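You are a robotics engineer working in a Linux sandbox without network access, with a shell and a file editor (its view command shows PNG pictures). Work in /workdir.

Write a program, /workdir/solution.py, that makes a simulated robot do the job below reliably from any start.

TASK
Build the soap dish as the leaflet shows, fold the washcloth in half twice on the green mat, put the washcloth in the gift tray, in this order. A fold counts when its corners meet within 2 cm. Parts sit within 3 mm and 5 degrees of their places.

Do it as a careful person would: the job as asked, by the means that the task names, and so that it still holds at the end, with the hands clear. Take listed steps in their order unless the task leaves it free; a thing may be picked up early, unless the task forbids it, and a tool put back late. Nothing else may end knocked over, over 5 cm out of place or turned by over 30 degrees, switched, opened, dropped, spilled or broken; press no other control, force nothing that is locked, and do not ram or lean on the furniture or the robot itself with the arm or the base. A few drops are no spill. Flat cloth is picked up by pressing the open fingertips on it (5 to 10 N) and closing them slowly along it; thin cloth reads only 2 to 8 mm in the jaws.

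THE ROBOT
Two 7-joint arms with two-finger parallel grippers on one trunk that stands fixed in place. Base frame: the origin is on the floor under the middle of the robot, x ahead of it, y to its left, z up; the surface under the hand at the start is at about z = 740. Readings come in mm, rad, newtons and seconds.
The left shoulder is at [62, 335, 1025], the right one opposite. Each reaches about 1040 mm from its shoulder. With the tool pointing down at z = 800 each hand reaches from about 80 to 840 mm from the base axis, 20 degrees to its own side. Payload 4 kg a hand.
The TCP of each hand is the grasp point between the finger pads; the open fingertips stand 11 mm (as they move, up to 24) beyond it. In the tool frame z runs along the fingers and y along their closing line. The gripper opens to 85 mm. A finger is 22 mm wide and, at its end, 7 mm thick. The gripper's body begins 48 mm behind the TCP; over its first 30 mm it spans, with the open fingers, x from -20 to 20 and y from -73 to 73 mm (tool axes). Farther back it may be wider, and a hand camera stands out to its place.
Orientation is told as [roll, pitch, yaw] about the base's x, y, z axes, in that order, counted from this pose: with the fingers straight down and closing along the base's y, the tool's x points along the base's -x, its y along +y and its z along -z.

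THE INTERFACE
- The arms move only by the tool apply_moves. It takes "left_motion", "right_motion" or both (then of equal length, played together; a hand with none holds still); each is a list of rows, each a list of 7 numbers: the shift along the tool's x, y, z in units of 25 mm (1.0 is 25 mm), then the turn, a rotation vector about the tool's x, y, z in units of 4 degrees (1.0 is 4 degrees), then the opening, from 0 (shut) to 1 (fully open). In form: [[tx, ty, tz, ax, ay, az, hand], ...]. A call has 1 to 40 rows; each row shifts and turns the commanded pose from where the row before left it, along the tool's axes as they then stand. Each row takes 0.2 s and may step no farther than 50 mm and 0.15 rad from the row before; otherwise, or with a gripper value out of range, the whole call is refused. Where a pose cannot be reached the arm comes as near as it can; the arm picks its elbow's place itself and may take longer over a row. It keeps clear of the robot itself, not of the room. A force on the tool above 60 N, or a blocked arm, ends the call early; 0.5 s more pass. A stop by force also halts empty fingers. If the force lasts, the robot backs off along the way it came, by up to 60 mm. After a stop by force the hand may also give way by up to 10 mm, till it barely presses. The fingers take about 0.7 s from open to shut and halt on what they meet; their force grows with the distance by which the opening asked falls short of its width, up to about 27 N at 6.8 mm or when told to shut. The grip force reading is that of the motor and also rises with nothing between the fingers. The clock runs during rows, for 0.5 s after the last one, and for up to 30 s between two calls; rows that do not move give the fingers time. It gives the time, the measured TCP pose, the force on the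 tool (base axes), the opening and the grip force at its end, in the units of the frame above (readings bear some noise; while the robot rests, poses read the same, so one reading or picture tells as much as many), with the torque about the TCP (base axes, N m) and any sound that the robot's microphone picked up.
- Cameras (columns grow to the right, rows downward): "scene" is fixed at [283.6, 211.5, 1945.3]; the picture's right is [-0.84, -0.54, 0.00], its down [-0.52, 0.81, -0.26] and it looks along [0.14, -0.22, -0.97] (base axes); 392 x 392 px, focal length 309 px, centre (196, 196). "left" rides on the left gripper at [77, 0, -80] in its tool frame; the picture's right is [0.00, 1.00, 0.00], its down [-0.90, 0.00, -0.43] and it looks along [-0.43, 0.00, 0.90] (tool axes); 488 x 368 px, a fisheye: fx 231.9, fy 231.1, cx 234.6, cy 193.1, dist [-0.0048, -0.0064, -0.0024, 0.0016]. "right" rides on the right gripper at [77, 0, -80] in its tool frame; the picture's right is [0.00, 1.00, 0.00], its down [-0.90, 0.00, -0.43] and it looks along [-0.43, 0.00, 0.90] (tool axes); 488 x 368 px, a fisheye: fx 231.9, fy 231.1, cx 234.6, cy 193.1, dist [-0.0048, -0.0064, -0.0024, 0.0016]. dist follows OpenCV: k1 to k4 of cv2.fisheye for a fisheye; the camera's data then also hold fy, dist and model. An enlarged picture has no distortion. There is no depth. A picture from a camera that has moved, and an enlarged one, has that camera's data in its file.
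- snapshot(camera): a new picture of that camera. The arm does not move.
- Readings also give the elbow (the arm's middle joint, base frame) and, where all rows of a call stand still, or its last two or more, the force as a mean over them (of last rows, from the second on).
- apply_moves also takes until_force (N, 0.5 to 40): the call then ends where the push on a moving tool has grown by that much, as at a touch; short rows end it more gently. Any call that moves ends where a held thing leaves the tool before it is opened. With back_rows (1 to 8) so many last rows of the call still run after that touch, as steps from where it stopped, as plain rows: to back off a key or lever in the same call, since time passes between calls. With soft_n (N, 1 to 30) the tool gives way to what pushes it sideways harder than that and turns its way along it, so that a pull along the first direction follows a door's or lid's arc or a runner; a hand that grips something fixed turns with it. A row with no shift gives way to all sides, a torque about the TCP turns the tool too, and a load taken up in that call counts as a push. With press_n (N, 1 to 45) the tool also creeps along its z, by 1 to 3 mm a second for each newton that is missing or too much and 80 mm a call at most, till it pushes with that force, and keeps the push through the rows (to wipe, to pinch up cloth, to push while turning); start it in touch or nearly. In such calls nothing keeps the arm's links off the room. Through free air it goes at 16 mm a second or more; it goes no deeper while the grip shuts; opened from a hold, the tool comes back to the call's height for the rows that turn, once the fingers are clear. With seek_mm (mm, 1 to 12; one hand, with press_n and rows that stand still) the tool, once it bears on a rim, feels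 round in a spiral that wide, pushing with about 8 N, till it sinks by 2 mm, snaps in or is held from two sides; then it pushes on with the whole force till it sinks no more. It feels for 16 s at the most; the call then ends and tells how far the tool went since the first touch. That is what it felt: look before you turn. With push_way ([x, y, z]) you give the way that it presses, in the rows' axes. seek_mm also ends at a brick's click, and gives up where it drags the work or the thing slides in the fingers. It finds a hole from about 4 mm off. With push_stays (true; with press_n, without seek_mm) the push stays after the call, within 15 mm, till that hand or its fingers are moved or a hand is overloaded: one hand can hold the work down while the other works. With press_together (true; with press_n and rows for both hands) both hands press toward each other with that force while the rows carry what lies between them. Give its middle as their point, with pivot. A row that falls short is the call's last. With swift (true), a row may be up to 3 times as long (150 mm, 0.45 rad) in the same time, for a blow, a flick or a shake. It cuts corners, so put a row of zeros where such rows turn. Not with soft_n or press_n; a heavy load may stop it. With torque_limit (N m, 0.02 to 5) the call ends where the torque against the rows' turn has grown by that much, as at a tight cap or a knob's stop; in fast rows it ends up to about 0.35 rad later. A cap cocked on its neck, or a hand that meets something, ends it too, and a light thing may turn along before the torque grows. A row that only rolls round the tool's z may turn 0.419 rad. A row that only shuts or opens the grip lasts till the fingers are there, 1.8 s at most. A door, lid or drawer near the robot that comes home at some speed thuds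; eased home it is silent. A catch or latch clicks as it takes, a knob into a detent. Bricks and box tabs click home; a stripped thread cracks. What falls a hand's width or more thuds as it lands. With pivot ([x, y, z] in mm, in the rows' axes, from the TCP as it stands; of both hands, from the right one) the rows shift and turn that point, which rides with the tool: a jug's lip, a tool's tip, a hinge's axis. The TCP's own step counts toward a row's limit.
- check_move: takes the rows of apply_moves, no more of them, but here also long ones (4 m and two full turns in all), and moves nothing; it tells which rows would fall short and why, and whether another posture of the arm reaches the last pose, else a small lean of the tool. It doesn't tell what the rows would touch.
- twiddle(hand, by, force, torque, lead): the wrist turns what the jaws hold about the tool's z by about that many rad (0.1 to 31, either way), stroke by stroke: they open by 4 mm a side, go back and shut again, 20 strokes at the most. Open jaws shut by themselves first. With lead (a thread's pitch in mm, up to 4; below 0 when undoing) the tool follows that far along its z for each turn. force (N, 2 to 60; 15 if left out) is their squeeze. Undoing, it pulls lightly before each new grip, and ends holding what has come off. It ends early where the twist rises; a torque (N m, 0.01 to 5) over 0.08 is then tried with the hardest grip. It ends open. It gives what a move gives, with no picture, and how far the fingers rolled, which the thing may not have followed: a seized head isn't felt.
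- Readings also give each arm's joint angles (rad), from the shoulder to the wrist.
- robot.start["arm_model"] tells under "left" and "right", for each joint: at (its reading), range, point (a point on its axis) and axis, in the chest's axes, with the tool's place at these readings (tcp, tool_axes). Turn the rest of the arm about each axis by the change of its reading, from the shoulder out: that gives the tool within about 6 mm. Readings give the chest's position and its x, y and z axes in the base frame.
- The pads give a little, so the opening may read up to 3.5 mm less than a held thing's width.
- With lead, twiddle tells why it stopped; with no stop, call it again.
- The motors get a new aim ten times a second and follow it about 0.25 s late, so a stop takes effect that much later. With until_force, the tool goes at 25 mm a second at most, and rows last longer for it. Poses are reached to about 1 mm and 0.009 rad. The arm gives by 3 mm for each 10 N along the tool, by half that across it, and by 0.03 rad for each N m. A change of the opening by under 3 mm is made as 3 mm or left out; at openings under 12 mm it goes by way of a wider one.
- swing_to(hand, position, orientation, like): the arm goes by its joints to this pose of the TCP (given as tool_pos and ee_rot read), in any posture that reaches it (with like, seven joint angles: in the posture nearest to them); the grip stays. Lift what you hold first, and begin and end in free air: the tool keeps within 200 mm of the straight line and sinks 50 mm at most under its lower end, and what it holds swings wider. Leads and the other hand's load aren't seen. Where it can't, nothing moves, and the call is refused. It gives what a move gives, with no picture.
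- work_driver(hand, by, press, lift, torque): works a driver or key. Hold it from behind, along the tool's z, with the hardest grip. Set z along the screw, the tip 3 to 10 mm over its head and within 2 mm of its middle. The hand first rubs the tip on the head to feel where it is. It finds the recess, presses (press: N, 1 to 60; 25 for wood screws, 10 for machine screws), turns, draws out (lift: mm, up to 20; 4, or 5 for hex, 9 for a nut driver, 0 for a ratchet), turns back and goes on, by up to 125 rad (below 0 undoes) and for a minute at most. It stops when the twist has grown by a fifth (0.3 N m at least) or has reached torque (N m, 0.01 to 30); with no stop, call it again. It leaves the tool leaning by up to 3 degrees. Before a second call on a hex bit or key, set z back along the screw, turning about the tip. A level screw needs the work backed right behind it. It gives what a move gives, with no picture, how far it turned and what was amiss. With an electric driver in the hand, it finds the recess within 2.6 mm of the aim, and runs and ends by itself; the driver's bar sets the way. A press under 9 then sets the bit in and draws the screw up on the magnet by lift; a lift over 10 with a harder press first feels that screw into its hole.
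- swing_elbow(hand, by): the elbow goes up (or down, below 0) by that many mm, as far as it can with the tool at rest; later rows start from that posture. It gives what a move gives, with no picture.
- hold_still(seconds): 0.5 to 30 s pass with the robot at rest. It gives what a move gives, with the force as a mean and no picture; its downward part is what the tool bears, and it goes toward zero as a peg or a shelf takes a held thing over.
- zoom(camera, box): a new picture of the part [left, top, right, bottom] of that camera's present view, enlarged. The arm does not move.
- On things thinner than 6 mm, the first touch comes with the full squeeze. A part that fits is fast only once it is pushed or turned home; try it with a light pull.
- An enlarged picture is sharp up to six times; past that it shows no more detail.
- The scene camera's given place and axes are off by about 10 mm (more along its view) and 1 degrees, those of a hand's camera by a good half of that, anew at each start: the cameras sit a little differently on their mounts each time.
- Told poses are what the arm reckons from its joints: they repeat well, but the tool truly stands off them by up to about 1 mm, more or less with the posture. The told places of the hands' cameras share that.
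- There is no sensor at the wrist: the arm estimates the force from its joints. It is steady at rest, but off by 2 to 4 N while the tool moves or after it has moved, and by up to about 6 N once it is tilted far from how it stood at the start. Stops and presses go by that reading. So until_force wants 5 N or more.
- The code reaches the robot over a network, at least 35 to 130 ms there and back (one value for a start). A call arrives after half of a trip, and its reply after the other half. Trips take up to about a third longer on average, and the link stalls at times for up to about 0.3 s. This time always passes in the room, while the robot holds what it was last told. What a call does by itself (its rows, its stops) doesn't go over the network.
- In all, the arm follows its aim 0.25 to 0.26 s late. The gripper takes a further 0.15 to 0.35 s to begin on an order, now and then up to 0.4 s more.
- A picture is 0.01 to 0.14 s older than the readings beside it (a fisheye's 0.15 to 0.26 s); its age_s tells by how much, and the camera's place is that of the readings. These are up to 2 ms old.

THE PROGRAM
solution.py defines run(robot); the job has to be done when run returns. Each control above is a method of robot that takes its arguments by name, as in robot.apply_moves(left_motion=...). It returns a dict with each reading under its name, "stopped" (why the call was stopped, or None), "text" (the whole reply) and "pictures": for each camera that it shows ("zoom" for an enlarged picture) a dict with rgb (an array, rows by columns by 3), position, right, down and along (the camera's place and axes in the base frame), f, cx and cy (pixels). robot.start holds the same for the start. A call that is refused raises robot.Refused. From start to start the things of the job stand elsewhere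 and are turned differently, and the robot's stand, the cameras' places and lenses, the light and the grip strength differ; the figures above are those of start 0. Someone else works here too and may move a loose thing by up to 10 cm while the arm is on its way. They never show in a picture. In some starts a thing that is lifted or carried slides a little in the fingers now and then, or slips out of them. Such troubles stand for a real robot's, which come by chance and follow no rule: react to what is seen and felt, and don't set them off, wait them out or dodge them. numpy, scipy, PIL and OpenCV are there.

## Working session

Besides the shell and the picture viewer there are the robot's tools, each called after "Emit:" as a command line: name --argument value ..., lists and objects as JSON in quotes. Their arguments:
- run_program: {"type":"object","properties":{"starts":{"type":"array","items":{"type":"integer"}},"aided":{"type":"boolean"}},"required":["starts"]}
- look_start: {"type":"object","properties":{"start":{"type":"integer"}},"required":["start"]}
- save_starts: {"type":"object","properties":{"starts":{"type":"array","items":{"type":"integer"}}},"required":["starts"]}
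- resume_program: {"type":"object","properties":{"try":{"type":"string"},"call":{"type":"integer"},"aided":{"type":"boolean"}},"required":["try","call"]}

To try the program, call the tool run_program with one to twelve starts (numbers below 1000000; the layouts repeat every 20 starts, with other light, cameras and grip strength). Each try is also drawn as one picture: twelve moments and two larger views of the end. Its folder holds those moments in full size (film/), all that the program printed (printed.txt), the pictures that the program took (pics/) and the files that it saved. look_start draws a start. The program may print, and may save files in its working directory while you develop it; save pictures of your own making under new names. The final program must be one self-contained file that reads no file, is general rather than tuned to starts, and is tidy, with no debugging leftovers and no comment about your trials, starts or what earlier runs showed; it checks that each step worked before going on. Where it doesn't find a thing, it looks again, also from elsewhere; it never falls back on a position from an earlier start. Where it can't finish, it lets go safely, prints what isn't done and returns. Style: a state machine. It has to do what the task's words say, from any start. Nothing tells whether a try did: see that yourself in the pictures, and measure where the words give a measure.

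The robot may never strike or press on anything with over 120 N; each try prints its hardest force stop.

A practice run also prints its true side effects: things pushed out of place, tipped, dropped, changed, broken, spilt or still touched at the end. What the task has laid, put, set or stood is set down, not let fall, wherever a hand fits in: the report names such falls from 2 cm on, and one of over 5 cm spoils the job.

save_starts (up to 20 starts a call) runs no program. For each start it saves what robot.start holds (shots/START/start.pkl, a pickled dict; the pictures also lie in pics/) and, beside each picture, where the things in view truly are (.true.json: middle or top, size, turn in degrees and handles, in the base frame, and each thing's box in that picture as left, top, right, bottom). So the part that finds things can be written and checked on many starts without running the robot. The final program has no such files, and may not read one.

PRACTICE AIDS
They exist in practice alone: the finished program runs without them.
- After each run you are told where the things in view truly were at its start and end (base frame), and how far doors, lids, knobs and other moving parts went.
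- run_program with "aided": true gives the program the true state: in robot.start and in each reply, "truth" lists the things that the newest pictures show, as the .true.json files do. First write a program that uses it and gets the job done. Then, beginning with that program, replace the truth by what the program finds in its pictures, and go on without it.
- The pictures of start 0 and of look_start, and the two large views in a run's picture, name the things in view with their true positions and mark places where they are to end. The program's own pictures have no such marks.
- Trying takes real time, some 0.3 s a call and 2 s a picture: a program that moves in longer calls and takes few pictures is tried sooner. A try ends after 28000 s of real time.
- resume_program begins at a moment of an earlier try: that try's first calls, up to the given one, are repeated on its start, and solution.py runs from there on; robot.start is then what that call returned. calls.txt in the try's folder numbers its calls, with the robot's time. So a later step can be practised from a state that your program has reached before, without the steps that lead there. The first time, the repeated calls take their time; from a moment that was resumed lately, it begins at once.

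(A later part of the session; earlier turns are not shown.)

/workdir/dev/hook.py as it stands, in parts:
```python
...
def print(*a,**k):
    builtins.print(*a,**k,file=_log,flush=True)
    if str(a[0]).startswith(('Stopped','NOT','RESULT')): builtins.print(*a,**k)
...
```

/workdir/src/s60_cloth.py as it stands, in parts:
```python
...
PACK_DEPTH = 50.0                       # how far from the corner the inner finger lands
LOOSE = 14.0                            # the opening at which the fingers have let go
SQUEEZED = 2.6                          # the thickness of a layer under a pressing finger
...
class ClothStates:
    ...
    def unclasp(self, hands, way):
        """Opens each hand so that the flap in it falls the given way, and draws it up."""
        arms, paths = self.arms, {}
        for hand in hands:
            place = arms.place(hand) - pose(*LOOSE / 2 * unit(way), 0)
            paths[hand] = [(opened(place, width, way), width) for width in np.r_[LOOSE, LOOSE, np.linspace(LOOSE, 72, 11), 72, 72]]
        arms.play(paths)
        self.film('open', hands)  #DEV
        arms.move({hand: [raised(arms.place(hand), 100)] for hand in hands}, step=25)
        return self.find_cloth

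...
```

```bash
cd /workdir; cat src/s30_arms.py; for f in build.sh hook.py c2.py v.py e4.py fs.py off.py cz.py cl.sh cm.sh; do echo "--- $f"; cat dev/$f; done
```

```text
# ---------------------------------------------------------------- arms

READY = {'left': pose(430, 230, 1000, PI), 'right': pose(430, -330, 1000, PI)}
PARKED = {'left': pose(330, 400, 1000, PI), 'right': pose(330, -400, 1000, PI)}


def bearing(hand, point):
    return heading(np.asarray(point[:2]) - SHOULDER[hand][:2])


def wrist_yaw(hand, point, yaw, period=PI):
    """Of the yaws that differ from this one by whole periods, the one in the middle of the wrist's range."""
    middle = bearing(hand, point) + PI
    return middle + wrap(yaw - middle, period)


def shortfall(hand, place):
    """How far the wrist would have to be beyond its reach, outward or inward, at this pose."""
    span = length(place[:3] - HAND_LENGTH * tool_axes(place)[:, 2] - SHOULDER[hand])
    return max(span - ARM_REACH, ARM_FOLDED - span, 0.0)


def lookout(point, height, yaw, pitch=0.2):
    """The pose that puts the hand's camera this high over a point of the mat."""
    place = pose(point[0], point[1], MAT + height, yaw, pitch)
    place[:3] -= tool_axes(place) @ CAMERA
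    return place


def within_reach(hand, place):
    """This pose, pitched no more than the arm needs to reach it, or as helps most."""
    options = [place + pose(0, 0, 0, pitch=pitch) for pitch in sorted(np.arange(-11, 12) * 0.05, key=abs)]
    return min(options, key=lambda option: shortfall(hand, option))


class Arms:
    """Both arms with their grippers and cameras."""

    def __init__(self, robot):
        self.robot = robot
        self.reading = robot.hold_still(seconds=0.5)
        self.asked = {hand: min(self.width(hand), FULL_WIDTH) for hand in HANDS}
        self.mount = {hand: np.zeros(6) for hand in HANDS}
        self.gains = {hand: np.ones(3, np.float32) for hand in HANDS}
        self.strained = set()
        self.lens = {hand: robot.snapshot(camera=hand)['pictures'][hand] for hand in HANDS}

    def width(self, hand):
        return self.reading[hand + '_width']

    def place(self, hand):
        """The measured pose, with a yaw that counts the wrist's whole turns."""
        point = self.reading[hand + '_tool_pos']
        roll, pitch, yaw = self.reading[hand + '_ee_rot']
        rough = PI + bearing(hand, point) - SIDE[hand] * self.reading[hand + '_joint angles'][6]
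        return pose(*point, rough + wrap(yaw - rough), pitch, roll)

    def play(self, paths, **options):
        """Plays (pose, width) paths of equal length. Gives the reason if that was stopped."""
        for first in range(0, len(next(iter(paths.values()))), 40):
            motions = {}
            for hand, path in paths.items():
                before, rows = self.place(hand), []
                for place, width in path[first:first + 40]:
                    axes = tool_axes(before)
                    shift = (place[:3] - before[:3]) @ axes / 25
                    turn = Rotation.from_matrix(axes.T @ tool_axes(place)).as_rotvec(degrees=True) / 4
                    rows.append([*shift.tolist(), *turn.tolist(), float(width) / FULL_WIDTH])
                    before, self.asked[hand] = place, width
                motions[hand + '_motion'] = rows
            self.reading = self.robot.apply_moves(**motions, **options)
            for line in self.reading['text'].split('\n'):  #DEV
                if any(w in line for w in ('reach', 'heard', 'sound', 'left the', 'blocked', 'above')): print('  !!', line[:170])  #DEV
            if self.reading['stopped']:
                return self.reading['stopped']
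            misses = {hand: self.place(hand) - path[:first + 40][-1][0] for hand, path in paths.items()}
            if not options:
                self.strained |= {hand for hand, miss in misses.items() if length(miss[:3]) > 10 or length(miss[3:]) > 0.06}
                if any(length(m[:3]) > 10 or length(m[3:]) > 0.06 for m in misses.values()): print('  !! strained', misses)  #DEV
            if any(length(miss[:3]) > 15 for miss in misses.values()):
                return 'fell short'
        return None

    def move(self, routes, width=None, step=40.0, rest=0, **options):
        """Takes each hand along straight lines through its poses, in step with the other hand."""
        paths = {hand: [] for hand in routes}
        starts = {hand: self.place(hand) for hand in routes}
        for goals in zip(*routes.values()):
            legs = {hand: goal - starts[hand] for hand, goal in zip(routes, goals)}
            count = math.ceil(max(max(length(leg[:3]) / step, length(leg[3:]) / 0.12, 1) for leg in legs.values()))
            for hand, leg in legs.items():
                opening = self.asked[hand] if width is None else width
                paths[hand] += [(starts[hand] + leg * (row + 1) / count, opening) for row in range(count)]
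                starts[hand] = starts[hand] + leg
        return self.play({hand: path + path[-1:] * rest for hand, path in paths.items()}, **options)

    def go(self, hand, *goals, **options):
        return self.move({hand: goals}, **options)

    def travel(self, hand, goal, **options):
        """Goes to a pose, rising first if it lies higher and coming down last if it lies lower."""
        start = self.place(hand)
        climb = goal[2] - start[2]
        corner = raised(start, min(climb, 40)) if climb > 0 else raised(goal, min(-climb, 40))
        return self.go(hand, corner, goal, **options)

    def grip(self, hand, *widths, **options):
        return self.play({hand: [(self.place(hand), width) for width in widths]}, **options)

    def swing(self, hand, goal):
        """Goes to a pose by the joints, ending with the elbow up and the wrist in the middle of its range."""
        self.reading = self.robot.swing_to(hand=hand, position=goal[:3].tolist(), orientation=goal[3:].tolist(),
                                           like=[0, 0.4, 0, 1.5, 0, 1.2, 0])

    def relax(self):
        """Lifts each arm that has fallen short of a pose, and gives it its plain posture again."""
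        for hand in sorted(self.strained):
            place = self.place(hand)
            self.go(hand, raised(place, max(READY[hand][2] - 60 - place[2], 0)))
            self.swing(hand, PARKED[hand])
        self.strained = set()

    def look(self, hand, point, radius):
        """An enlarged view of what lies within the radius of a point."""
        place, lens = self.place(hand), self.lens[hand]
        local = ((np.asarray(point[:3]) - place[:3]) @ tool_axes(place) - CAMERA) @ CAMERA_AXES
        off_axis = math.atan2(length(local[:2]), local[2])
        centre = [lens['cx'], lens['cy']] + lens['f'] * off_axis * unit(heading(local))
        half = min(lens['f'] * math.atan2(radius, length(local)), 170.0)
        centre = np.clip(centre, half + 8, np.array(lens['rgb'].shape[1::-1]) - half - 8)
        reply = self.robot.zoom(camera=hand, box=np.r_[centre - half, centre + half].tolist())
        self.truth = reply.get('truth')  #DEV
        return View(reply['pictures']['zoom'], self.mount[hand], self.gains[hand], place, self.width(hand))

--- build.sh
#!/bin/bash
# build.sh [extra files...] : dev build; build.sh final : stripped
cd /workdir
if [ "$1" == final ]; then cat src/s*.py | grep -v '#DEV' | cat -s > /tmp/f.py; python3 dev/tidy.py /tmp/f.py > solution.py; else cat src/s*.py "$@" > solution.py; fi
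python3 -m py_compile solution.py
--- hook.py

import builtins
_log=open('log.txt','w')
def print(*a,**k):
    builtins.print(*a,**k,file=_log,flush=True)
    if str(a[0]).startswith(('Stopped','NOT','RESULT')): builtins.print(*a,**k)
np.set_printoptions(precision=2,suppress=True,linewidth=200)
import pickle,os
_meta=[]
_look=Arms.look
def _wrapped(self,hand,*a,**k):
    v=_look(self,hand,*a,**k)
    _meta.append(dict(hand=hand,mount=self.mount[hand].copy(),gains=self.gains[hand].copy(),tool=v.tool,width=v.width,truth=self.truth,t=self.reading['t']))
    pickle.dump(_meta,open('meta.pkl','wb')); print('      [view %d]'%(len(_meta)-1))
    return v
Arms.look=_wrapped

def _dish_result(job):
    T=[]
    for h,c in (('right',job.frame),):
        job.arms.travel('right',lookout(c,250,PI),rest=1); job.arms.look('right',c,200); T=job.arms.truth or []
    fr=[t for t in T if 'frame' in t['name']]
    if not fr: return
    f=pose(*fr[0]['centre'][:2],MAT,math.radians(fr[0]['yaw'])); o=[]
    for t in T:
        if t['name']=='wooden slat' or 'soap bar' in t['name']:
            l=(np.array(t['centre'])-f[:3])@axes_of(f); o.append((round(l[0]),round(l[1]),round(l[2]),t['tilt'],round(wrap(t['yaw']-fr[0]['yaw'],90))))
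    print('RESULT',[x for x in sorted(o) if not (abs(x[1])<=1 and x[2]==19 and x[3]==0)],len(o),{k[:9]:v for k,v in job.visits.items() if v>1})

def _truth(job):
    for t in job.arms.truth or []:
        if t['name']=='washcloth': return t
def _spread(C): return length(C[:,None]-C[None]).max()
def _report(self):
    t=_truth(self); o=self.cloth; n=self.nrep=getattr(self,'nrep',-1)+1
    im=np.ascontiguousarray(o.plan.rgb[::-1,::-1,::-1].clip(0,255).astype(np.uint8)); N=len(im)-1
    px=lambda p: tuple(N-int(v) for v in ((p[:2]-o.plan.origin)/o.plan.grain)[::-1])
    s=''
    if t:
        C=np.array(t['own_corners'])
        for k in C: cv2.circle(im,px(k),2,(0,255,255),-1)
        D=length(C[:,None]-C[None]); pairs=min(((0,1,2,3),(0,3,1,2)),key=lambda p:D[p[0],p[1]]+D[p[2],p[3]])
        if self.folds==1: s=' '.join(str((C[a]-C[b]).round().astype(int)) for a,b in (pairs[:2],pairs[2:]))
        if self.folds>=2: s='spread %.0f/%.0f '%(_spread(C),_spread(C[:,:2]))+str((C-[*C[:,:2].mean(0),MAT]).round().astype(int).tolist())
        if self.folds==0: s='sides '+str([round(D[i,(i+1)%4]) for i in range(4)])
        print('    TRUE open',t['lies_open'],s); self.last=getattr(self,'last','')+(' |'+s[:26 if self.folds==1 else 12] if self.folds else '')
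    x,y=px(o.middle); x=min(max(x,180),N-180); y=min(max(y,180),N-180)
    im=im[y-180:y+180,x-180:x+180].copy(); cv2.putText(im,s[:44].replace(' ',',').replace(',,',','),(2,14),0,0.5,(0,255,255))
    cv2.imwrite('c%d.png'%n,im)
FILM=False
def _film(self,tag='',hands=HANDS):
    print('   ',tag,[self.arms.width(h) for h in hands])
    if FILM: _tc(self,tag); _snap(self.arms,hands)
Job.report=_report; Job.film=_film

_frames=[]
def _snap(arms,hands=HANDS):
    for h in hands:
        p=arms.place(h); tip=p[:3]+tool_axes(p)[:,2]*28
        v=_look(arms,h,tip,55); _frames.append((h,cv2.resize(v.rgb[...,::-1].clip(0,255).astype(np.uint8),(200,200),interpolation=cv2.INTER_AREA)))
    rows=[[f for k,f in _frames if k==h] for h in HANDS]; n=max(map(len,rows))
    cv2.imwrite('snap.png',np.vstack([np.hstack(r+[np.zeros((200,200,3),np.uint8)]*(n-len(r))) for r in rows]))
def _resume(robot,src,cls=None):
    j=(cls or Job)(robot); meta=pickle.load(open('/workdir/runs/'+src+'/meta.pkl','rb'))
    for m in meta: j.arms.mount[m['hand']]=m['mount']; j.arms.gains[m['hand']]=m['gains']
    T={t['name']:t for m in meta[::-1] for t in m['truth'] or [] if 'centre' in t}
    for k,n in (('frame','soap dish frame'),('tray','gift tray')): setattr(j,k,pose(*T[n]['centre'][:2],MAT,math.radians(T[n]['yaw'])))
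    j.edge=[t for m in meta for t in m['truth'] or [] if t['name']=='green mat'][0]['top'][0]-363
    for h in HANDS:
        if j.arms.width(h)<30: j.arms.asked[h]=0
    j.plan_work(); j.spot=j.work; print('plan_work'); return j
def _tc(job,tag):
    r=job.arms.robot.snapshot(camera='scene'); t=[t for t in r.get('truth') or [] if t['name']=='washcloth']
    if not t:
        r=job.arms.robot.snapshot(camera='left'); t=[t for t in r.get('truth') or [] if t['name']=='washcloth']
    C=np.array(t[0]['own_corners']) if t else np.zeros((4,3))
    print('   ',tag,(C-[0,0,MAT]).round().astype(int).tolist(),[job.arms.width(h) for h in HANDS],'spread %.0f'%_spread(C[:,:2]))
def _side(job,hand,az,dist=150,h=60):
    """side picture from azimuth az"""
    a=job.arms; c=job.cloth.middle; yaw=wrist_yaw(hand,c,az+PI,2*PI)
    p=pose(*(c+dist*unit(az)),MAT+h+60,yaw,-0.3); p[:3]-=tool_axes(p)@CAMERA
    a.travel(hand,p,width=85,rest=1); v=_look(a,hand,[*c,MAT+10],95); _frames.append((hand,cv2.resize(v.rgb[...,::-1].clip(0,255).astype(np.uint8),(200,200),interpolation=cv2.INTER_AREA)))
    job.nside=getattr(job,'nside',-1)+1; cv2.imwrite('side%d.png'%job.nside,v.rgb[...,::-1].clip(0,255).astype(np.uint8))
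--- c2.py
START=int(os.getcwd().split('start')[-1])
class Test(Job):
    def inspect_dish(self): return self.plan_work if self.work is None else None
    def find_cloth(self):
        if self.visits['find_cloth']>8 or self.arms.reading['t']>250: return None
        k=self.folds; nxt=Job.find_cloth(self)
        if k==0: return nxt
        self.folds=k; q=self.cloth.quad()[0]; hand=hand_for(self.spot)
        if q is None: return None
        for way in ([PI/4,-PI/4] if k==1 else [self.open_way]):
            print('    corner',k); self.arms.look(hand,[*(q[np.argmax(q@unit(way))]-20*unit(way)),MAT+10*k],80)
        if self.visits.get('pack',0)>1 or k==2 and self.cloth.area>0.31*266**2: return None
        return self.fold if k==1 else self.after
    def after(self):
        n=self.visits.get('pack',0); pick_pack(n)
        if not n: self.real=self.tray
        self.tray=pose(*(self.work+[20,10]),MAT,PI/2); TRAY.find=lambda *a,**k: []
        self.over_tray=lambda p,m=0: outside(p,self.real,self.real[5],TRAY.half)<m
        return self.pack
def run(robot):
    j=Test(robot); j.run(j.get_ready)
--- v.py
def _f2(op,inset,sl=0): return Fold(-PI/2, Pinch(op,8,3.0,0.2), 27, 0.15, {'left': Lane(1, inset, (-2, 0), sl), 'right': Lane(-1, (inset[0],20), (-2,0))})
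F2=[_f2(52,(46,20)),_f2(54,(42,26),0.35),_f2(60,(54,22)),_f2(60,(50,28),0.25)]
FOLDS[1]=F2[START%4]
PV=[(Pinch(62,10,5,0.3),(46,0),0),(Pinch(78,10,5,0.28),(60,0),0),(Pinch(56,10,5,0.3),(46,-26),PI/4)]
def pick_pack(n):
    global PACK_PINCH,PACK_INSET,PACK_SLANT
    PACK_PINCH,PACK_INSET,PACK_SLANT=PV[(START+n)%3]; print('    variant',(START+n)%3)
--- e4.py
def run(robot):
    j=Job(robot); j.run(j.get_ready); j.run(j.leave)
    print('RESULT',sorted(j.done),{k[:9]:v for k,v in j.visits.items() if v>1 and k not in ('inspect_dish','find_parts','inspect_soap')},round(j.arms.reading['t']),getattr(j,'last',''))
--- fs.py
"""fs.py RUN : per start fold statistics from truth"""
import sys,glob,pickle,re,numpy as np
for d in sorted(glob.glob(f'/workdir/runs/{sys.argv[1]}_start*'),key=lambda d:int(d.split('start')[-1])):
    meta=pickle.load(open(d+'/meta.pkl','rb')); seq=[]; w=[]; var=''
    for l in open(d+'/log.txt'):
        if '[view' in l: last=int(l.split()[1][:-1])
        if 'variant' in l: var='P'+l.split()[1]
        if l.startswith('    down') or l.startswith('    hang '): w.append(l.split('[')[1].strip(']\n').replace(', ','/'))
        if l.startswith('    cloth '):
            t=[t for t in meta[last]['truth'] if t['name']=='washcloth'][0]; seq.append((int(l.split()[1]),l.split()[2],np.array(t['own_corners']),var+'w'+w[-1] if w else ''))
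    out=d.split('start')[-1]+':'; f=lambda v:','.join(str(int(round(x))) for x in v)
    for k,sh,C,wd in seq:
        if k==0:
            if sh=='0': idx=[np.argmax(C[:,:2]@d) for d in ([1,-1],[-1,-1],[-1,1],[1,1])]; C0=C[idx]
            continue
        C=C[idx]; sp=np.linalg.norm(C[:,None,:2]-C[None,:,:2],axis=-1).max()
        if k==1: out+=f' F1 R {f((C[1]-C[0])[:2])} L {f((C[2]-C[3])[:2])} sl {f((C-C0)[[0,3],0])}'
        else: out+=f' | {wd} a {f((C[1]-C[0])[:2])} 41 {f(C[3]-C[0])} b {f((C[2]-C[3])[:2])} S{sp:.0f}'
        if sh=='None': out+=' X'
    print(out)
--- off.py
import glob,pickle,json,sys,os
sys.path.insert(0,'/workdir/dev')
from mont import mont
exec(''.join(open(f).read() for f in sorted(glob.glob('/workdir/src/s*.py'))))
np.set_printoptions(precision=2,suppress=True,linewidth=200)
def overlay(view,items,k=2):
    im=cv2.resize(view.rgb[...,::-1].clip(0,255).astype(np.uint8),None,fx=k,fy=k,interpolation=cv2.INTER_CUBIC)
    for shape,place in items:
        p,_=shape.outline(view,place)
        for u in view.project(placed(p,place)): cv2.circle(im,(int((u[0]*k+(k-1)/2)*8),int((u[1]*k+(k-1)/2)*8)),8,(0,255,255),-1,cv2.LINE_AA,3)
    return im
def load(run,start):
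    d=f'/workdir/runs/{run}_start{start}'
    files=sorted(glob.glob(d+'/pics/*_zoom.png'),key=lambda f:int(os.path.basename(f).split('_')[0])); meta=pickle.load(open(d+'/meta.pkl','rb'))
    def get(i):
        m=meta[i]; p=json.load(open(files[i][:-4]+'.json')); p['rgb']=cv2.imread(files[i])[...,::-1]
        v=View(p,m['mount'],m['gains'],m['tool'],m['width']); v.truth=[t for t in (m['truth'] or []) if 'centre' in t]; v.gains=m['gains']; v.all=m['truth']; v.file=files[i]; return v
    get.n=len(meta); get.meta=meta
    return get
def dbg(v,shape,f,k=2,reach=1.2,im=None):
    if im is None: im=cv2.resize(v.rgb[...,::-1].clip(0,255).astype(np.uint8),None,fx=k,fy=k,interpolation=cv2.INTER_CUBIC)
    r=shape.edges(v,f,reach)
    if r is None: return im
    p,o,e,w,found=r
    for u,ee,ok in zip(v.project(placed(p,f)),e,found):
        cv2.circle(im,(int(u[0]*k),int(u[1]*k)),2,(0,255,255) if ok else (255,0,0),-1)
        if ok: cv2.circle(im,(int(ee[0]*k),int(ee[1]*k)),1,(0,0,255),-1)
    return im
def true_frame(v):
    fr=[t for t in v.truth if 'frame' in t['name']][0]; return pose(*fr['centre'][:2],MAT,math.radians(fr['yaw']))
def cloth_views(run,start):
    """(folds attempted, shown, view, outline, true corners) for each find_cloth"""
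    g=load(run,start); last=None; out=[]
    for l in open(f'/workdir/runs/{run}_start{start}/log.txt'):
        if '[view' in l: last=int(l.split()[1][:-1])
        if l.startswith('    cloth '):
            w=l.split(); k=int(w[1]); mid=np.array([float(x) for x in l[l.index('[')+1:l.index(']')].split()])
            out.append((k,w[2],last,mid))
    def get(i):
        k,sh,n,mid=out[i]; v=g(n); tr=[t for t in v.all if t['name']=='gift tray']
        intray=bool(tr) and length(mid-(tr[0].get('centre') or tr[0]['top'])[:2])<100
        plan=Plan(v,mid,220,(745 if intray else 740)+4.5*2**k); bare=np.ones(plan.xy.shape[:2],bool)
        if tr: t=tr[0]; bare=outside(plan.xy,np.array(t.get('centre') or t['top']),math.radians(t['yaw']),TRAY.half)>20
        bare&=plan.xy[...,0]>[t for m in g.meta for t in m['truth'] or [] if t['name']=='green mat'][0]['top'][0]-368
        return v,Outline(plan,cloth_patch(plan,bare)),np.array([t for t in v.all if t['name']=='washcloth'][0]['own_corners'])
    get.list=out
    return get
--- cz.py
from off import *
def corner_sets(runs):
    """yields dict(run,start,k,view (whole),zooms,C [c1..c4])"""
    for run in runs:
        for d in sorted(glob.glob(f'/workdir/runs/{run}_start*'),key=lambda d:int(d.split('start')[-1])):
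            start=int(d.split('start')[-1]); g=load(run,start); items=[]; want=False; idx=None
            for l in open(d+'/log.txt'):
                if '[view' in l:
                    last=int(l.split()[1][:-1])
                    if want: items[-1]['z'].append(last); want=False
                if l.startswith('    cloth '):
                    C=np.array([t for t in g.meta[last]['truth'] if t['name']=='washcloth'][0]['own_corners']); k=int(l.split()[1])
                    if k==0 and l.split()[2]=='0': idx=[np.argmax(C[:,:2]@w) for w in ([1,-1],[-1,-1],[-1,1],[1,1])]
                    items.append(dict(run=run,start=start,k=k,n=last,z=[],C=C[idx] if idx else C,g=g,mid=np.array([float(x) for x in l[l.index('[')+1:l.index(']')].split()]),seq=sum(x['k']==k for x in items)))
                if l.startswith('    corner'): want=True
            yield from (x for x in items if x['k'] and x['z'])
--- cl.sh
#!/bin/bash
# cl.sh RUN START [range]: compact cloth log
sed -n '/^plan_work/,$p' runs/$1_start$2/log.txt | grep -vE "${EX:-zzzz}" | grep -v '\[view\|^NOT\|^Done' | sed 's/np.float64(\([-0-9.]*\))/\1/g; s/hand out of reach, approached as far as the arm can//' | tr -s ' ' | tr -d ',' | cut -c1-130| tr '\n' '|' | sed 's/|\(find_cloth\)/\n\1/g; s/find_cloth/F/g' | sed -n "${3:-1,\$}p"; echo
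--- cm.sh
#!/bin/bash
# cm.sh RUN scale N [first] : rows = starts, columns = c<first>.. 
R=$1; S=$2; N=$3; F=""
for d in $(ls -d runs/${R}_start* | sort -V); do for i in $(seq ${4:-0} $((${4:-0}+N-1))); do [ -f $d/c$i.png ] && F="$F $d/c$i.png" || F="$F dev/blank.png"; done; done
python3 dev/mont.py v/a.png ${COLS:-$N} $S $F
```

```bash
cd /workdir; cat src/s27_shapes.py src/s40_dish.py
```

```text
# ---------------------------------------------------------------- rigid things

class Shape:
    """A rigid thing made of boxes (pairs of opposite corners), with tests for three kinds of colour:
    its own, that of its background, and that of things which may cover it.
    Its outline is trusted only above the height lowest.
    """

    def __init__(self, boxes, colour, backing, cover, spacing, lowest=-math.inf):
        self.boxes = np.sort(np.array(boxes, float), axis=1)
        self.colour, self.backing, self.cover = colour, backing, cover
        self.half, self.top = self.boxes[:, 1, :2].max(0), self.boxes[:, 1, 2].max()
        points, ways = [], []
        for box, axis in itertools.product(self.boxes, range(3)):
            count = math.ceil((box[1, axis] - box[0, axis]) / spacing)
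            steps = box[0, axis] + (np.arange(count) + 0.5) / count * (box[1, axis] - box[0, axis])
            for one, other in itertools.product(box[:, (axis + 1) % 3], box[:, (axis + 2) % 3]):
                edge = np.column_stack([steps, np.full(count, one), np.full(count, other)])
                points.append(np.roll(edge, axis, axis=1))
                ways.append(np.tile(np.eye(3)[axis], (count, 1)))
        points, ways = np.concatenate(points), np.concatenate(ways)
        keep = points[:, 2] > lowest
        self.points, self.ways = points[keep], ways[keep]

    def outline(self, view, place):
        """Points of the outline that the view shows, and the outward ways there, in the shape's axes."""
        eye = (view.eye - place[:3]) @ axes_of(place)
        outward = np.cross(self.ways, self.points - eye)
        outward /= length(outward)[:, None] + 1e-9
        before, after = (rays_meet(self.boxes, eye, self.points + step * outward) for step in (-0.2, 0.2))
        outward *= np.where(before, 1, -1)[:, None]
        points, outward = self.points[before != after], outward[before != after]
        beyond = placed(points + 1.5 * outward, place)
        shown = (rays_meet(self.boxes, eye, points - 1.5 * outward) & ~rays_meet(self.boxes, eye, points + 1.5 * outward)
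                 & ~view.behind_fingers(beyond) & view.shows(beyond))
        return points[shown], outward[shown]

    def stencils(self, yaw, grain):
        """Filters that average a plan over the shape's footprint, turned by yaw, and over a band around it."""
        count = math.ceil((length(self.boxes[..., :2]).max() + 14) / grain)
        local = turned(np.stack(np.mgrid[-count:count + 1, -count:count + 1], -1) * grain, -yaw)[..., None, :]
        gap = np.maximum(self.boxes[:, 0, :2] - local, local - self.boxes[:, 1, :2]).max(-1).min(-1)
        return [(part / part.sum()).astype(np.float32) for part in (gap <= 0, (gap > 5) & (gap < 11))]

    def candidates(self, view, centre, half, z):
        """Rough poses at the height z at which the view shows something like this shape, the likeliest first."""
        grain = 2.0 if self.boxes.max() < 100 else 4.0
        plan = Plan(view, centre, half, z + self.top, grain)
        blank = np.isnan(plan.rgb[..., 0])
        masks = [np.where(blank, 0.6, test(plan.rgb) | self.cover(plan.rgb)).astype(np.float32)
                 for test in (self.colour, self.backing)]
        yaws = np.arange(36) * PI / 36
        scores = np.array([sum(cv2.filter2D(mask, -1, stencil, borderType=cv2.BORDER_CONSTANT)
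                               for mask, stencil in zip(masks, self.stencils(yaw, grain))) - 1 for yaw in yaws])
        best, found = cv2.GaussianBlur(scores.max(0), (0, 0), 0.8), []
        while best.max() > 0.45 and len(found) < 16:
            cell = np.unravel_index(best.argmax(), best.shape)
            found.append(pose(*plan.xy[cell], z, yaws[scores[:, cell[0], cell[1]].argmax()]))
            local = abs(turned(plan.xy - plan.xy[cell], -found[-1][5]))
            best[(local < self.half + [15, 7]).all(-1)] = 0
        return found

    def edges(self, view, place, reach):
        """Pairs the outline with the edges of the shape's colour that lie within reach of it.

        Gives the points, their outward ways, the edges' pixels, the ways in the picture (a pixel's width
        long, in mm), and which points have an edge. Points under a cover are left out.
        """
        points, outward = self.outline(view, place)
        if len(points) < 12:
            return None
        pixels = view.project(placed(points, place))
        ways = view.project(placed(points + outward, place)) - pixels
        scale = length(ways)[:, None] + 1e-9
        ways /= scale
        margin = 3
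        half = int(np.clip(reach * np.median(scale), 2, 60)) + margin
        steps = np.arange(-half, half + 1)
        middle = steps[margin:-margin]
        strips = view.colours(pixels[:, None] + steps[None, :, None] * ways[:, None])
        blank = ndimage.maximum_filter1d(np.isnan(strips[..., 0]), 2 * margin + 1)[:, margin:-margin]
        strips = np.nan_to_num(strips)
        tint = np.stack(tints(strips), -1)
        score = length(tint[:, 4:] - tint[:, :-4])[:, 1:-1] * (1 - 0.5 * abs(middle) / half)
        score *= self.colour(strips)[:, :-2 * margin] & self.backing(strips)[:, 2 * margin:] & ~blank
        best, found = score.argmax(1), score.max(1) > 0.08
        hues = strips[np.arange(len(points))[:, None], best[:, None] + np.arange(2 * margin + 1)]
        hues -= hues.mean(-1, keepdims=True)
        contrast = hues[:, :1] - hues[:, -1:]
        share = ((hues - hues[:, -1:]) * contrast).sum(-1) / ((contrast ** 2).sum(-1) + 1e-9)
        offset = middle[best] - margin - 0.5 + np.clip(share, 0, 1).sum(1)
        bare = found | ~(self.cover(strips[:, half]) | blank[:, half - margin])
        return [part[bare] for part in (points, outward, pixels + offset[:, None] * ways, ways / scale, found)]

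    def fit(self, view, guess, slack, reach, partly=False):
        """Moves a pose till the outline lies on the picture's edges; slack tells how far each part may be off.

        Gives the pose and a grade from 0 to 1: the share of the outline that matches, as a mean over its
        four sides or, if the shape is only partly in sight, over all that shows.
        """
        def misses(change):
            return ((view.project(placed(points, guess + change * slack)) - edges) * ways).sum(1)

        change = np.zeros(6)
        for span in (reach, reach, reach / 2, 2.0, 1.2):
            pairs = self.edges(view, guess + change * slack, span)
            if pairs is None or pairs[-1].sum() < 12:
                return guess, 0.0
            points, outward, edges, ways, found = pairs
            tolerance = max(span / 2, 1.8 * np.median(length(ways)))
            for _ in range(5):
                miss = misses(change)
                slopes = np.column_stack([(misses(change + 1e-3 * step) - miss) / 1e-3 for step in np.eye(6)])
                weighted = slopes.T * found / (1 + (2 * miss / tolerance) ** 2)
                change -= np.linalg.solve(weighted @ slopes + np.eye(6), weighted @ miss + change)
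        matched = found & (abs(misses(change)) < tolerance + 0.1)
        sides = np.round(np.arctan2(outward[:, 1], outward[:, 0]) / (PI / 2)) % 4
        shares = [matched[sides == side].mean() if (sides == side).sum() >= 5 else 0.0 for side in range(4)]
        return guess + change * slack, matched.mean() if partly else np.mean(shares)

    def find(self, view, yaw):
        """All poses at which the view shows this shape standing on the mat, turned end for end to lie near a yaw."""
        fits = [self.fit(view, guess, LYING, 8.0) for guess in self.candidates(view, view.eye, 330, MAT)]
        return [np.r_[place[:5], yaw + wrap(place[5] - yaw, PI)] for place, grade in fits if grade > GOOD_GRADE]


def block(size, colour, spacing, lowest=-math.inf):
    half = np.array(size) / 2
    return Shape([[-half, half]], colour, lambda rgb: ~colour(rgb), is_nothing, spacing, lowest)


def frame_boxes():
    boxes = []
    for side in (-1, 1):
        boxes.append([[-81, side * 34.3, 0], [81, side * 39, 17]])
        boxes.append([[-81, side * 22.2, 0], [81, side * 34.3, POCKET_FLOOR]])
        boxes.append([[side * 69, -22.2, 0], [side * 79, 22.2, 8.8]])
        for start, end in zip([-81] + [u + 6.8 for u in POCKETS], [u - 6.8 for u in POCKETS] + [81]):
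            boxes.append([[start, side * 22.2, POCKET_FLOOR], [end, side * 34.3, 17]])
    return boxes


POCKETS = (-65, -39, -13, 13, 39, 65)
POCKET_FLOOR = 10.0
TRAY_FLOOR = 745.0
FRAME = Shape(frame_boxes(), is_brown, is_green, is_part, 2.0, lowest=9.5)
TRAY = Shape([[[-134, -109, 0], [134, 109, 24]]], is_white, is_green, is_goods, 5.0, lowest=5)
SLAT = block((66.6, 11.8, 18), is_tan, 1.0)
SEATED_SLAT = block((66.6, 11.8, 18), is_pale, 1.0, lowest=0)
TOPPLED_SLAT = block((66.6, 17.8, 12), is_tan, 1.0)
SOAP = block((77.4, 51.4, 25), is_violet, 1.5)

GOOD_GRADE = 0.6
LYING = pose(20, 20, 0.2, 0.3)              # slack of a thing that lies flat at a known height
KNOWN = pose(0.3, 0.3, 0.2, 0.004)           # ... that has just been measured
LOOSE = pose(20, 20, 4, 0.3, 0.1)           # ... that may lie on something
GRIPPED = pose(10, 10, 0.1, 0.01, 0.005)    # ... that sits in the fingers as it was taken
SLIPPED = pose(10, 10, 4, 0.01, 0.2)        # ... that has moved in them


Part = namedtuple('Part', 'shape place')


def best_fit(view, shapes, guess):
    """The part, of any of these shapes, that best matches a view near a guessed pose, and its grade."""
    fits = [(shape, *shape.fit(view, guess, LOOSE, 8.0)) for shape in shapes]
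    return max(((Part(shape, place), grade * (place[2] - shape.top > MAT - 9)) for shape, place, grade in fits),
               key=lambda fit: fit[1])


def seat(frame, pocket):
    """The pose of a slat in this pocket of the frame."""
    return pose(*placed(np.array([pocket, 0, POCKET_FLOOR + SLAT.top]), frame), frame[5] + PI / 2)


def soap_seat(frame):
    return raised(frame, POCKET_FLOOR + 2 * SLAT.top + SOAP.top)


# ---------------------------------------------------------------- the soap dish

CARRY = 776.0                   # a part's underside clears the tray's rim and the other parts
RIM = FRAME.top - POCKET_FLOOR  # how deep the pockets are
HOVER = 38.0                    # how far over a grasp the hand stops to look

# A grip turns the hand by turn against the part, shuts from opening to size and reaches bite below the
# part's top; along and across set it off from the part's middle. Each list has its best grip first.
Grip = namedtuple('Grip', 'turn size opening bite along across lean', defaults=(0, 0, 0))
GRIPS = {
    SLAT: [Grip(0, 12, 22, 7), Grip(0, 12, 17, 7), Grip(0, 12, 17, 7, 14), Grip(0, 12, 17, 7, -14),
           Grip(PI / 2, 67, 75, 7)],
    TOPPLED_SLAT: [Grip(PI / 2, 67, 77, 6, lean=-0.5), Grip(PI / 2, 67, 77, 3, lean=0.8)],
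    SOAP: [Grip(0, 52, 66, 16), Grip(0, 52, 59, 12), Grip(PI / 2, 78, 85, 14)],
}
ASKEW_GRIPS = [Grip(0, 14, 30, 7), Grip(PI / 2, 67, 85, 7), Grip(0, 14, 30, 7, 16), Grip(0, 14, 30, 7, -16)]
PAIR_GRIPS = [Grip(PI / 2, 67, 85, 7, across=side * 10) for side in (1, -1)]

# A lump is what shows of a slat that lies askew, or of two that touch.
Lump = namedtuple('Lump', 'place width')


def grip_spot(place, grip, height=0.0):
    return placed(np.array([grip.along, grip.across, height]), place)


def grasp_pose(part, grip):
    """The right tool's pose for this grip, leaning if it has to reach."""
    tips = grip_spot(part.place, grip, part.shape.top - grip.bite)
    depth = tip_depth(grip.size)
    grasp = pose(*tips[:2], tips[2] + depth, wrist_yaw('right', tips, part.place[5] + grip.turn), grip.lean)
    if not grip.lean:
        grasp = within_reach('right', grasp)
    grasp[:3] = tips - depth * tool_axes(grasp)[:, 2]
    return grasp


def tool_for(tool, part, goal):
    """The right tool's pose that brings a part which it holds to the goal, or to the goal turned end for end."""
    moved = follow(tool, part, goal)
    return follow(tool, part, goal + pose(0, 0, 0, wrist_yaw('right', moved, moved[5]) - moved[5]))


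def outside(points, centre, yaw, half):
    """How far points lie outside an upright box of these half sizes; below zero if they are within it."""
    return (abs(turned(points[..., :2] - centre[:2], -yaw)) - half).max(-1)


def outside_fingers(points, place, grip):
    return outside(points, grip_spot(place, grip), place[5] + grip.turn, [11, grip.opening / 2 + 12])


class DishStates:
    """The states that build the dish, all with the right hand. Each returns the next state."""

    def scan(self, spots, height):
        """Views from over these spots, one after the other."""
        for spot in spots:
            place = within_reach('right', lookout([max(spot[0], 350), spot[1]], height, PI))
            if shortfall('right', place) < 10:
                self.arms.travel('right', place, width=FULL_WIDTH, rest=2)
                yield self.arms.look('right', [*spot, MAT], 1.1 * height)

    def look_down(self, thing, yaw):
        """A close view from over a thing, with the seated slats blanked out of it."""
        yaw = wrist_yaw('right', thing, yaw)
        self.arms.travel('right', within_reach('right', lookout(thing, 170, yaw, 0.0)), width=FULL_WIDTH, rest=2)
        return self.arms.look('right', [*thing[:2], MAT + 20], 115).without(self.seated_slats())

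    def locate(self, shape, near):
        """Finds the frame or the tray on the mat, looking first where it was last seen."""
        spots = ([] if near is None else [near[:2]]) + [(x, y) for x in (560, 400, 700) for y in (-280, -80, -450)]
        for view in self.scan(spots, 340 if shape is TRAY else 280):
            for place in shape.find(view, 0.0 if near is None else near[5]):
                return place
        raise Trouble('the tray was not found' if shape is TRAY else 'the frame was not found')

    def view_frame(self):
        """Measures the frame from above, searching for it if it has been moved."""
        for _ in range(3):
            view = self.look_down(self.frame, self.frame[5] + PI / 2)
            frame, grade = FRAME.fit(view, self.frame, LYING, 6.0)
            print('    frame', (frame - self.frame)[[0, 1, 2]].round(1), 'grade %.2f' % grade)  #DEV
            if grade > GOOD_GRADE:
                self.frame = frame
                return view
            self.frame = self.locate(FRAME, self.frame)
        raise Trouble('the frame could not be measured')

    def seated_slats(self):
        return [Part(SLAT, seat(self.frame, pocket)) for pocket in POCKETS if pocket not in self.empty]

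    def is_seated(self, view, pocket):
        goal = seat(self.frame, pocket)
        slat, grade = SEATED_SLAT.fit(view, goal, LYING, 2.5, partly=True)
        print('    seated?', pocket, ((slat - goal)[:3] @ axes_of(goal)).round(1), (slat - goal)[5].round(3), '%.2f' % grade)  #DEV
        return grade > 0.5 and length(slat[:2] - goal[:2]) < 2.2 and abs(slat[5] - goal[5]) < 0.05

    def inspect_dish(self):
        """Looks at the dish and goes on with whatever it lacks."""
< truncated lines 281-301 >
...ts.get('set_soap', 0) > 2 else 1.8
        if miss < tolerance and abs(wrap(soap[5] - goal[5], PI)) < 0.06:
            self.done.add('dish')
            return None if 'tray' in self.done else self.plan_work
        if self.just_set is SOAP and miss < 4:
            self.soap_aim[:2] -= 0.7 * (soap - goal)[:2]
        self.done.discard('dish')
        self.parts = [Part(SOAP, soap)]
        return self.pick_part

    def over_tray(self, points, margin=0.0):
        return outside(points, self.tray, self.tray[5], TRAY.half) < margin

    def in_stock_area(self, points):
        """Which points lie on the mat, short of the leaflet with its pictures of parts."""
        return (points[..., 0] > self.edge + 2) & (points[..., 0] < self.edge + 500)

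    def nearest_lump(self, view, centre, half):
        """The slat-sized patch of wood that lies nearest a centre, or None."""
        plan = Plan(view, centre, half, MAT + 20)
        wood = is_pale(plan.rgb) & (is_tan(plan.rgb) | ~self.over_tray(plan.xy, 25))
        wood &= self.in_stock_area(view.on_level(plan.pixels.reshape(-1, 2), MAT)).reshape(wood.shape)
        wood = plan.grown(plan.grown(wood, -3), 3)
        joined = wood | plan.grown(wood, 12) & np.isnan(plan.rgb[..., 0])
        joined = wood | plan.grown(plan.grown(joined, -5), 5)
        lumps = []
        for patch in plan.patches(joined):
            middle, yaw, long, wide = tight_box(plan.xy[patch])
            whole = plan.seen[plan.grown(patch, 2)].all()
            print('    patch', middle.round(), round(yaw, 2), round(long), round(wide)) if long > 20 else 0  #DEV
            if whole and 35 < long < 100 and 8 < wide < 60 and all(length(middle - ghost) > 15 for ghost in self.ghosts):
                lumps.append(Lump(pose(*middle, MAT + 20, yaw), wide))
        return min(lumps, key=lambda lump: length(lump.place[:2] - centre[:2]), default=None)

    def loose_parts(self, view):
        """The soap and the slats that a view shows to lie free."""
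        view, parts = view.without(self.seated_slats() if self.empty else []), []
        for shapes in ([SOAP], [SLAT, TOPPLED_SLAT]):
            for guess in shapes[0].candidates(view, view.eye, 230, MAT + 3 + shapes[0].top):
                part, grade = best_fit(view, shapes, guess)
                taken = [other.place[:2] for other in parts] + self.ghosts
                new = all(length(part.place[:2] - other) > 10 for other in taken)
                if grade > GOOD_GRADE and new and self.in_stock_area(part.place):
                    parts.append(part)
        return parts

    def wanted(self):
        return [part for part in self.parts if (part.shape is SOAP) != bool(self.empty)]

    def find_parts(self):
        """Looks for the next part in the tray, then by the frame, then farther round them."""
        middle = (self.tray[:2] + self.frame[:2]) / 2
        around = [middle + offset for offset in ([0, 0], [0, 200], [0, -200], [230, 0], [-120, 170], [-120, -170])]
        for number, view in enumerate(self.scan([self.tray[:2], self.frame[:2] + [40, 0]] + around, 250)):
            self.parts = self.loose_parts(view)
            if number == 0:
                tray, grade = TRAY.fit(view, self.tray, LYING, 8.0)
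                print('    tray', (tray - self.tray)[:2].round(1), 'grade %.2f' % grade, len(self.parts))  #DEV
                self.tray = tray if grade > GOOD_GRADE else self.locate(TRAY, self.tray)
                self.stock = self.parts
            if self.wanted():
                return self.pick_part
            self.lump = self.empty and self.nearest_lump(view.without(self.seated_slats()), view.eye, 170)
            if self.lump:
                return self.grab_lump
        if self.ghosts:
            self.ghosts = []
            return self.inspect_dish
        raise Trouble('a slat was not found' if self.empty else 'the soap was not found')

    def obstacles(self, but):
        """Points on the edges of the tray, the dish and the loose parts, but for a part at one place."""
        loose = [part for part in self.stock + self.parts if length(part.place[:2] - but[:2]) > 10]
        things = [Part(TRAY, self.tray), Part(FRAME, self.frame)] + self.seated_slats() + loose
        return np.concatenate([placed(shape.points, place) for shape, place in things])

    def failures(self, place, grip):
        return sum(grip == old and length(place[:2] - spot[:2]) < 15 for spot, old in self.failed_grips)

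    def merit(self, part, grip):
        """Rates a grip by the room for its fingers, the arm's reach, its rank and how often it has failed."""
        grasp, points = grasp_pose(part, grip), self.obstacles(part.place)
        points = points[points[:, 2] > min(part.place[2] + part.shape.top - grip.bite - 3, MAT + 20)]
        room = outside_fingers(points, part.place, grip).min()
        reach = max(shortfall('right', raised(grasp, height)) for height in (0, HOVER))
        rank = GRIPS[part.shape].index(grip)
        return min(room, 2) - reach - 3 * abs(grasp[4] - grip.lean) - 0.7 * rank - 8 * self.failures(part.place, grip)

    def close_look(self, rough, grip):
        """Hovers over a part and gives it as it truly lies; None for a part that is gone or a slat that lies askew."""
        self.arms.travel('right', raised(grasp_pose(rough, grip), HOVER), width=max(grip.opening, 30), rest=2)
        view = self.arms.look('right', rough.place, 65)
        (shape, place), grade = best_fit(view, [SOAP] if rough.shape is SOAP else [SLAT, TOPPLED_SLAT], rough.place)
        print('    close', '%.2f' % grade, place.round(2), shape.top, tuple(np.round(grip, 1).tolist()))  #DEV
        floor = TRAY_FLOOR if self.over_tray(place) else MAT
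        if shape is SOAP and length(place[:2] - self.frame[:2]) < 20:
            floor = soap_seat(self.frame)[2] - SOAP.top
        if grade > 0.7 and abs(place[2] - shape.top - floor) < 5 and abs(place[4]) < 0.08:
            return Part(shape, shape.fit(view, pose(*place[:2], floor + shape.top, place[5]), LYING, 3.0)[0])
        return Part(shape, place) if shape is SOAP and grade > GOOD_GRADE else None

    def pick_part(self):
        """Takes whichever wanted part gives the best grip."""
        rough, grip = max(((part, grip) for part in self.wanted() for grip in GRIPS[part.shape]),
                          key=lambda choice: self.merit(*choice))
        part = self.close_look(rough, grip)
        if part and part.shape is not rough.shape and not self.failures(part.place, grip):
            self.failed_grips.append((part.place, grip))
            self.parts = [part]
            return self.pick_part
        if part and part.shape is rough.shape and self.take(part, grip):
            if part.shape is TOPPLED_SLAT or abs(self.holding - grip.size) > 2.5:
                return self.put_aside
            return self.set_soap if part.shape is SOAP else self.set_slat
        self.failed_grips.append((rough.place, grip))
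        if rough.shape is not SOAP and (part is None or len(self.failed_grips) > 2):
            self.lump = Lump(rough.place, 0)
            return self.grab_lump
        return self.inspect_dish

    def grab_lump(self):
        """Takes a slat that lies askew or against another, reaching as low as what lies round it allows."""
        rough = self.lump.place
        lump = self.nearest_lump(self.look_down(rough, rough[5]), rough, 90)
        if lump is None or length(lump.place[:2] - rough[:2]) > 25:
            self.ghosts.append(rough[:2])
            return self.find_parts
        points, floor = self.obstacles(lump.place), TRAY_FLOOR if self.over_tray(lump.place) else MAT
        levels = {grip: points[outside_fingers(points, lump.place, grip) < -2, 2].max(initial=floor + 2) + 1.5
                  for grip in (PAIR_GRIPS if lump.width > 25 else []) + ASKEW_GRIPS}
        grip = min(levels, key=lambda grip: levels[grip] + 30 * self.failures(lump.place, grip) + list(levels).index(grip))
        print('    lump', lump.place.round(2), round(lump.width), tuple(np.round(grip, 1).tolist()), levels[grip].round())  #DEV
        part = Part(SLAT, pose(*lump.place[:2], levels[grip] + grip.bite - SLAT.top, lump.place[5]))
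        self.arms.travel('right', raised(grasp_pose(part, grip), HOVER), width=grip.opening)
        if self.take(part, grip):
            return self.put_aside
        self.failed_grips.append((lump.place, grip))
        return self.inspect_dish

    def take(self, part, grip):
        """Goes down round a part, shuts the fingers on it and lifts it. Tells whether they hold it."""
        arms, grasp, shut = self.arms, grasp_pose(part, grip), max(grip.size - 14, 0)
        arms.go('right', raised(grasp, 24), width=grip.opening, rest=1)
        arms.go('right', grasp, step=3, until_force=7)
        landed = arms.place('right')[2] > grasp[2] + 0.6 * grip.bite
        if not landed:
            arms.grip('right', shut)
        print('    take', (arms.place('right')[2] - grasp[2]).round(1), arms.width('right'))  #DEV
        if landed or arms.width('right') < shut + 7:
            arms.grip('right', grip.opening)
            arms.go('right', raised(grasp, HOVER))
            return False
        self.held, self.held_by, self.holding = part, arms.place('right'), arms.width('right')
        self.just_set, self.misses = None, 0
        self.done.clear()
        arms.go('right', raised(self.held_by, max(CARRY + part.shape.top - part.place[2], 15)), step=15, rest=2)
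        if self.still_holds():
            self.failed_grips = []
        return self.still_holds()

    def still_holds(self):
        if self.holding and self.arms.width('right') < self.arms.asked['right'] + 6:
            print('    LOST', self.arms.width('right'))  #DEV
            self.holding = None
        return self.holding is not None

    def let_go(self, gap, rise):
        """Opens the fingers by a gap and draws them straight up."""
        self.arms.grip('right', min(self.arms.width('right') + gap, FULL_WIDTH))
        self.holding = None
        self.arms.go('right', raised(self.arms.place('right'), rise), step=15)

    def measure_held(self):
        """The held part's pose as the camera sees it, or None if that isn't plain to see."""
        shape, tool = self.held.shape, self.arms.place('right')
        expected = follow(self.held.place, self.held_by, tool)
        view = self.arms.look('right', expected, shape.boxes.max() + 18)
        place, grade = shape.fit(view, expected, GRIPPED, 4.0, partly=True)
        print('    held', ((place - expected)[:3] @ axes_of(expected)).round(1), '%.2f' % grade)  #DEV
        if grade < 0.75:
            slipped, slipped_grade = shape.fit(view, expected, SLIPPED, 14.0, partly=True)
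            print('    slipped?', ((slipped - expected)[:3] @ axes_of(expected)).round(1), slipped[4].round(2), '%.2f' % slipped_grade)  #DEV
            if slipped_grade > grade + 0.2:
                place, grade = slipped, slipped_grade
        return place if grade > GOOD_GRADE else None

    def line_up(self, place_in):
        """Brings the held part over its place in the frame and measures both. Gives the tool's pose for
        setting it down, or None if the part is lost, sits badly in the fingers or the frame has been moved.
        """
        arms, goal = self.arms, place_in(self.frame)
        over = raised(tool_for(self.held_by, self.held.place, goal), max(CARRY + self.held.shape.top - goal[2], 12))
        if shortfall('right', over) > 15:
            return None
        arms.travel('right', over, step=30, rest=2)
        held = self.measure_held() if self.still_holds() else None
        if held is None:
            return None
        view = arms.look('right', (2 * goal + self.frame) / 3, 95).without(self.seated_slats() + [(self.held.shape, held)])
        frame, grade = FRAME.fit(view, self.frame, KNOWN, 2.0, partly=True)
        print('    frame', (frame - self.frame)[[0, 1, 2]].round(1), 'grade %.2f' % grade)  #DEV
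        return tool_for(arms.place('right'), held, place_in(frame)) if grade > 0.5 else None

    def set_slat(self):
        """Lowers the slat into the first empty pocket; if it meets the rim, lifts it and aims anew."""
        arms, pocket = self.arms, self.empty[0]
        goal = self.line_up(lambda frame: seat(frame, pocket))
        if goal is None:
            return self.put_aside
        print('    correction', (goal - arms.place('right')).round(2))  #DEV
        arms.go('right', raised(goal, 17), raised(goal, RIM + 3), step=10)
        arms.go('right', raised(goal, -1.5), step=1.7, until_force=5)
        print('    short by', (arms.place('right') - goal).round(1)[:3])  #DEV
        if not self.still_holds():
            return self.put_aside
        if arms.place('right')[2] - goal[2] > 2.5:
            self.misses += 1
            arms.go('right', raised(goal, 20), step=10)
            return self.set_slat if self.misses < 3 else self.put_aside
        self.let_go(4, 30)
        self.just_set = SLAT
        return self.inspect_dish

    def set_soap(self):
        goal = self.line_up(lambda frame: soap_seat(frame) + self.soap_aim)
        if goal is None:
            return self.put_aside
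        self.arms.go('right', raised(goal, 6), step=10)
        self.arms.go('right', raised(goal, -4), step=1.7, until_force=5)
        print('    short by', (self.arms.place('right') - goal).round(1)[:3])  #DEV
        self.let_go(12, 40)
        self.just_set = SOAP
        return self.inspect_dish

    def put_aside(self):
        """Sets the held part down where the tray has most room, to be taken anew; a toppled slat is stood up."""
        if self.still_holds():
            shape, place = self.held
            roll, height = 0.0, shape.top
            if shape is TOPPLED_SLAT:
                roll, height = math.copysign(1.35, self.held_by[4] * math.sin(self.held_by[5] - place[5])), 10.5
            spots = [pose(*placed(np.array([x, y, TRAY_FLOOR - MAT + height]), self.tray), self.tray[5] + turn, 0, roll)
                     for x in range(-90, 91, 10) for y in range(-70, 71, 10) for turn in (0, PI / 2)]
            tools, points = [tool_for(self.held_by, place, spot) for spot in spots], self.obstacles(place)
            goal = tools[np.argmax([outside(points, spot, spot[5], shape.half + 18).min()
                                    - shortfall('right', raised(tool, HOVER)) for spot, tool in zip(spots, tools)])]
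            print('    aside', goal.round(2))  #DEV
            self.arms.travel('right', raised(goal, CARRY + 10 - TRAY_FLOOR), step=30)
            self.arms.go('right', raised(goal, -10), step=3, until_force=6)
            self.let_go(12, HOVER)
            self.stock = self.stock + [Part(shape, follow(place, self.held_by, goal))]
        elif self.arms.place('right')[2] < CARRY + 30:
            self.arms.go('right', raised(self.arms.place('right'), 30))
        return self.inspect_dish
```

```bash
cd /workdir; sed -i 's/^LOOSE = 14.0  /LET_GO = 14.0 /; s/pose(\*LOOSE \/ 2/pose(*LET_GO \/ 2/; s/np.r_\[LOOSE, LOOSE, np.linspace(LOOSE, 72/np.r_[LET_GO, LET_GO, np.linspace(LET_GO, 72/' src/s60_cloth.py; grep -n 'LOOSE\|LET_GO' src/*.py
python3 - <<'E'
import ast,glob,collections
src=''.join(open(f).read() for f in sorted(glob.glob('/workdir/src/s*.py')))
t=ast.parse(src); c=collections.Counter()
for n in t.body:
    if isinstance(n,(ast.FunctionDef,ast.ClassDef)): c[n.name]+=1
    if isinstance(n,ast.Assign):
        for x in n.targets:
            for y in ast.walk(x):
                if isinstance(y,ast.Name): c[y.id]+=1
print([k for k,v in c.items() if v>1])
E
cat > dev/v.py <<'E'
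def pick_pack(n): pass
E
bash dev/build.sh dev/hook.py dev/c2.py dev/v.py; sed -n 100,122p src/s40_dish.py
```

```text
src/s27_shapes.py:157:LOOSE = pose(20, 20, 4, 0.3, 0.1)           # ... that may lie on something
src/s27_shapes.py:167:    fits = [(shape, *shape.fit(view, guess, LOOSE, 8.0)) for shape in shapes]
src/s60_cloth.py:13:LET_GO = 14.0                           # the opening at which the fingers have let go
src/s60_cloth.py:201:            place = arms.place(hand) - pose(*LET_GO / 2 * unit(way), 0)
src/s60_cloth.py:202:            paths[hand] = [(opened(place, width, way), width) for width in np.r_[LET_GO, LET_GO, np.linspace(LET_GO, 72, 11), 72, 72]]
[]
    def inspect_dish(self):
        """Looks at the dish and goes on with whatever it lacks."""
        self.arms.relax()
        view = self.view_frame()
        if self.just_set is SLAT:
            self.just_set = None
            if self.is_seated(view, self.empty[0]):
                self.empty.pop(0)
        if self.empty:
            self.lump = self.nearest_lump(view.without(self.seated_slats()), self.frame, 150)
            in_way = self.lump and outside(self.lump.place, self.frame, self.frame[5], FRAME.half) < 28
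            return self.grab_lump if in_way else self.find_parts
        return self.inspect_soap

    def inspect_soap(self):
        view, goal = self.arms.look('right', raised(self.frame, 40), 100), soap_seat(self.frame)
        soap, grade = SOAP.fit(view, goal, LYING, 10.0)
        print('    soap', (soap - goal).round(2), grade)  #DEV
        if grade < GOOD_GRADE:
            self.done.discard('dish')
            return self.find_parts
        miss = length(soap[:2] - goal[:2])
        tolerance = 2.6 if 'dish' in self.done or self.visits.get('set_soap', 0) > 2 else 1.8
```

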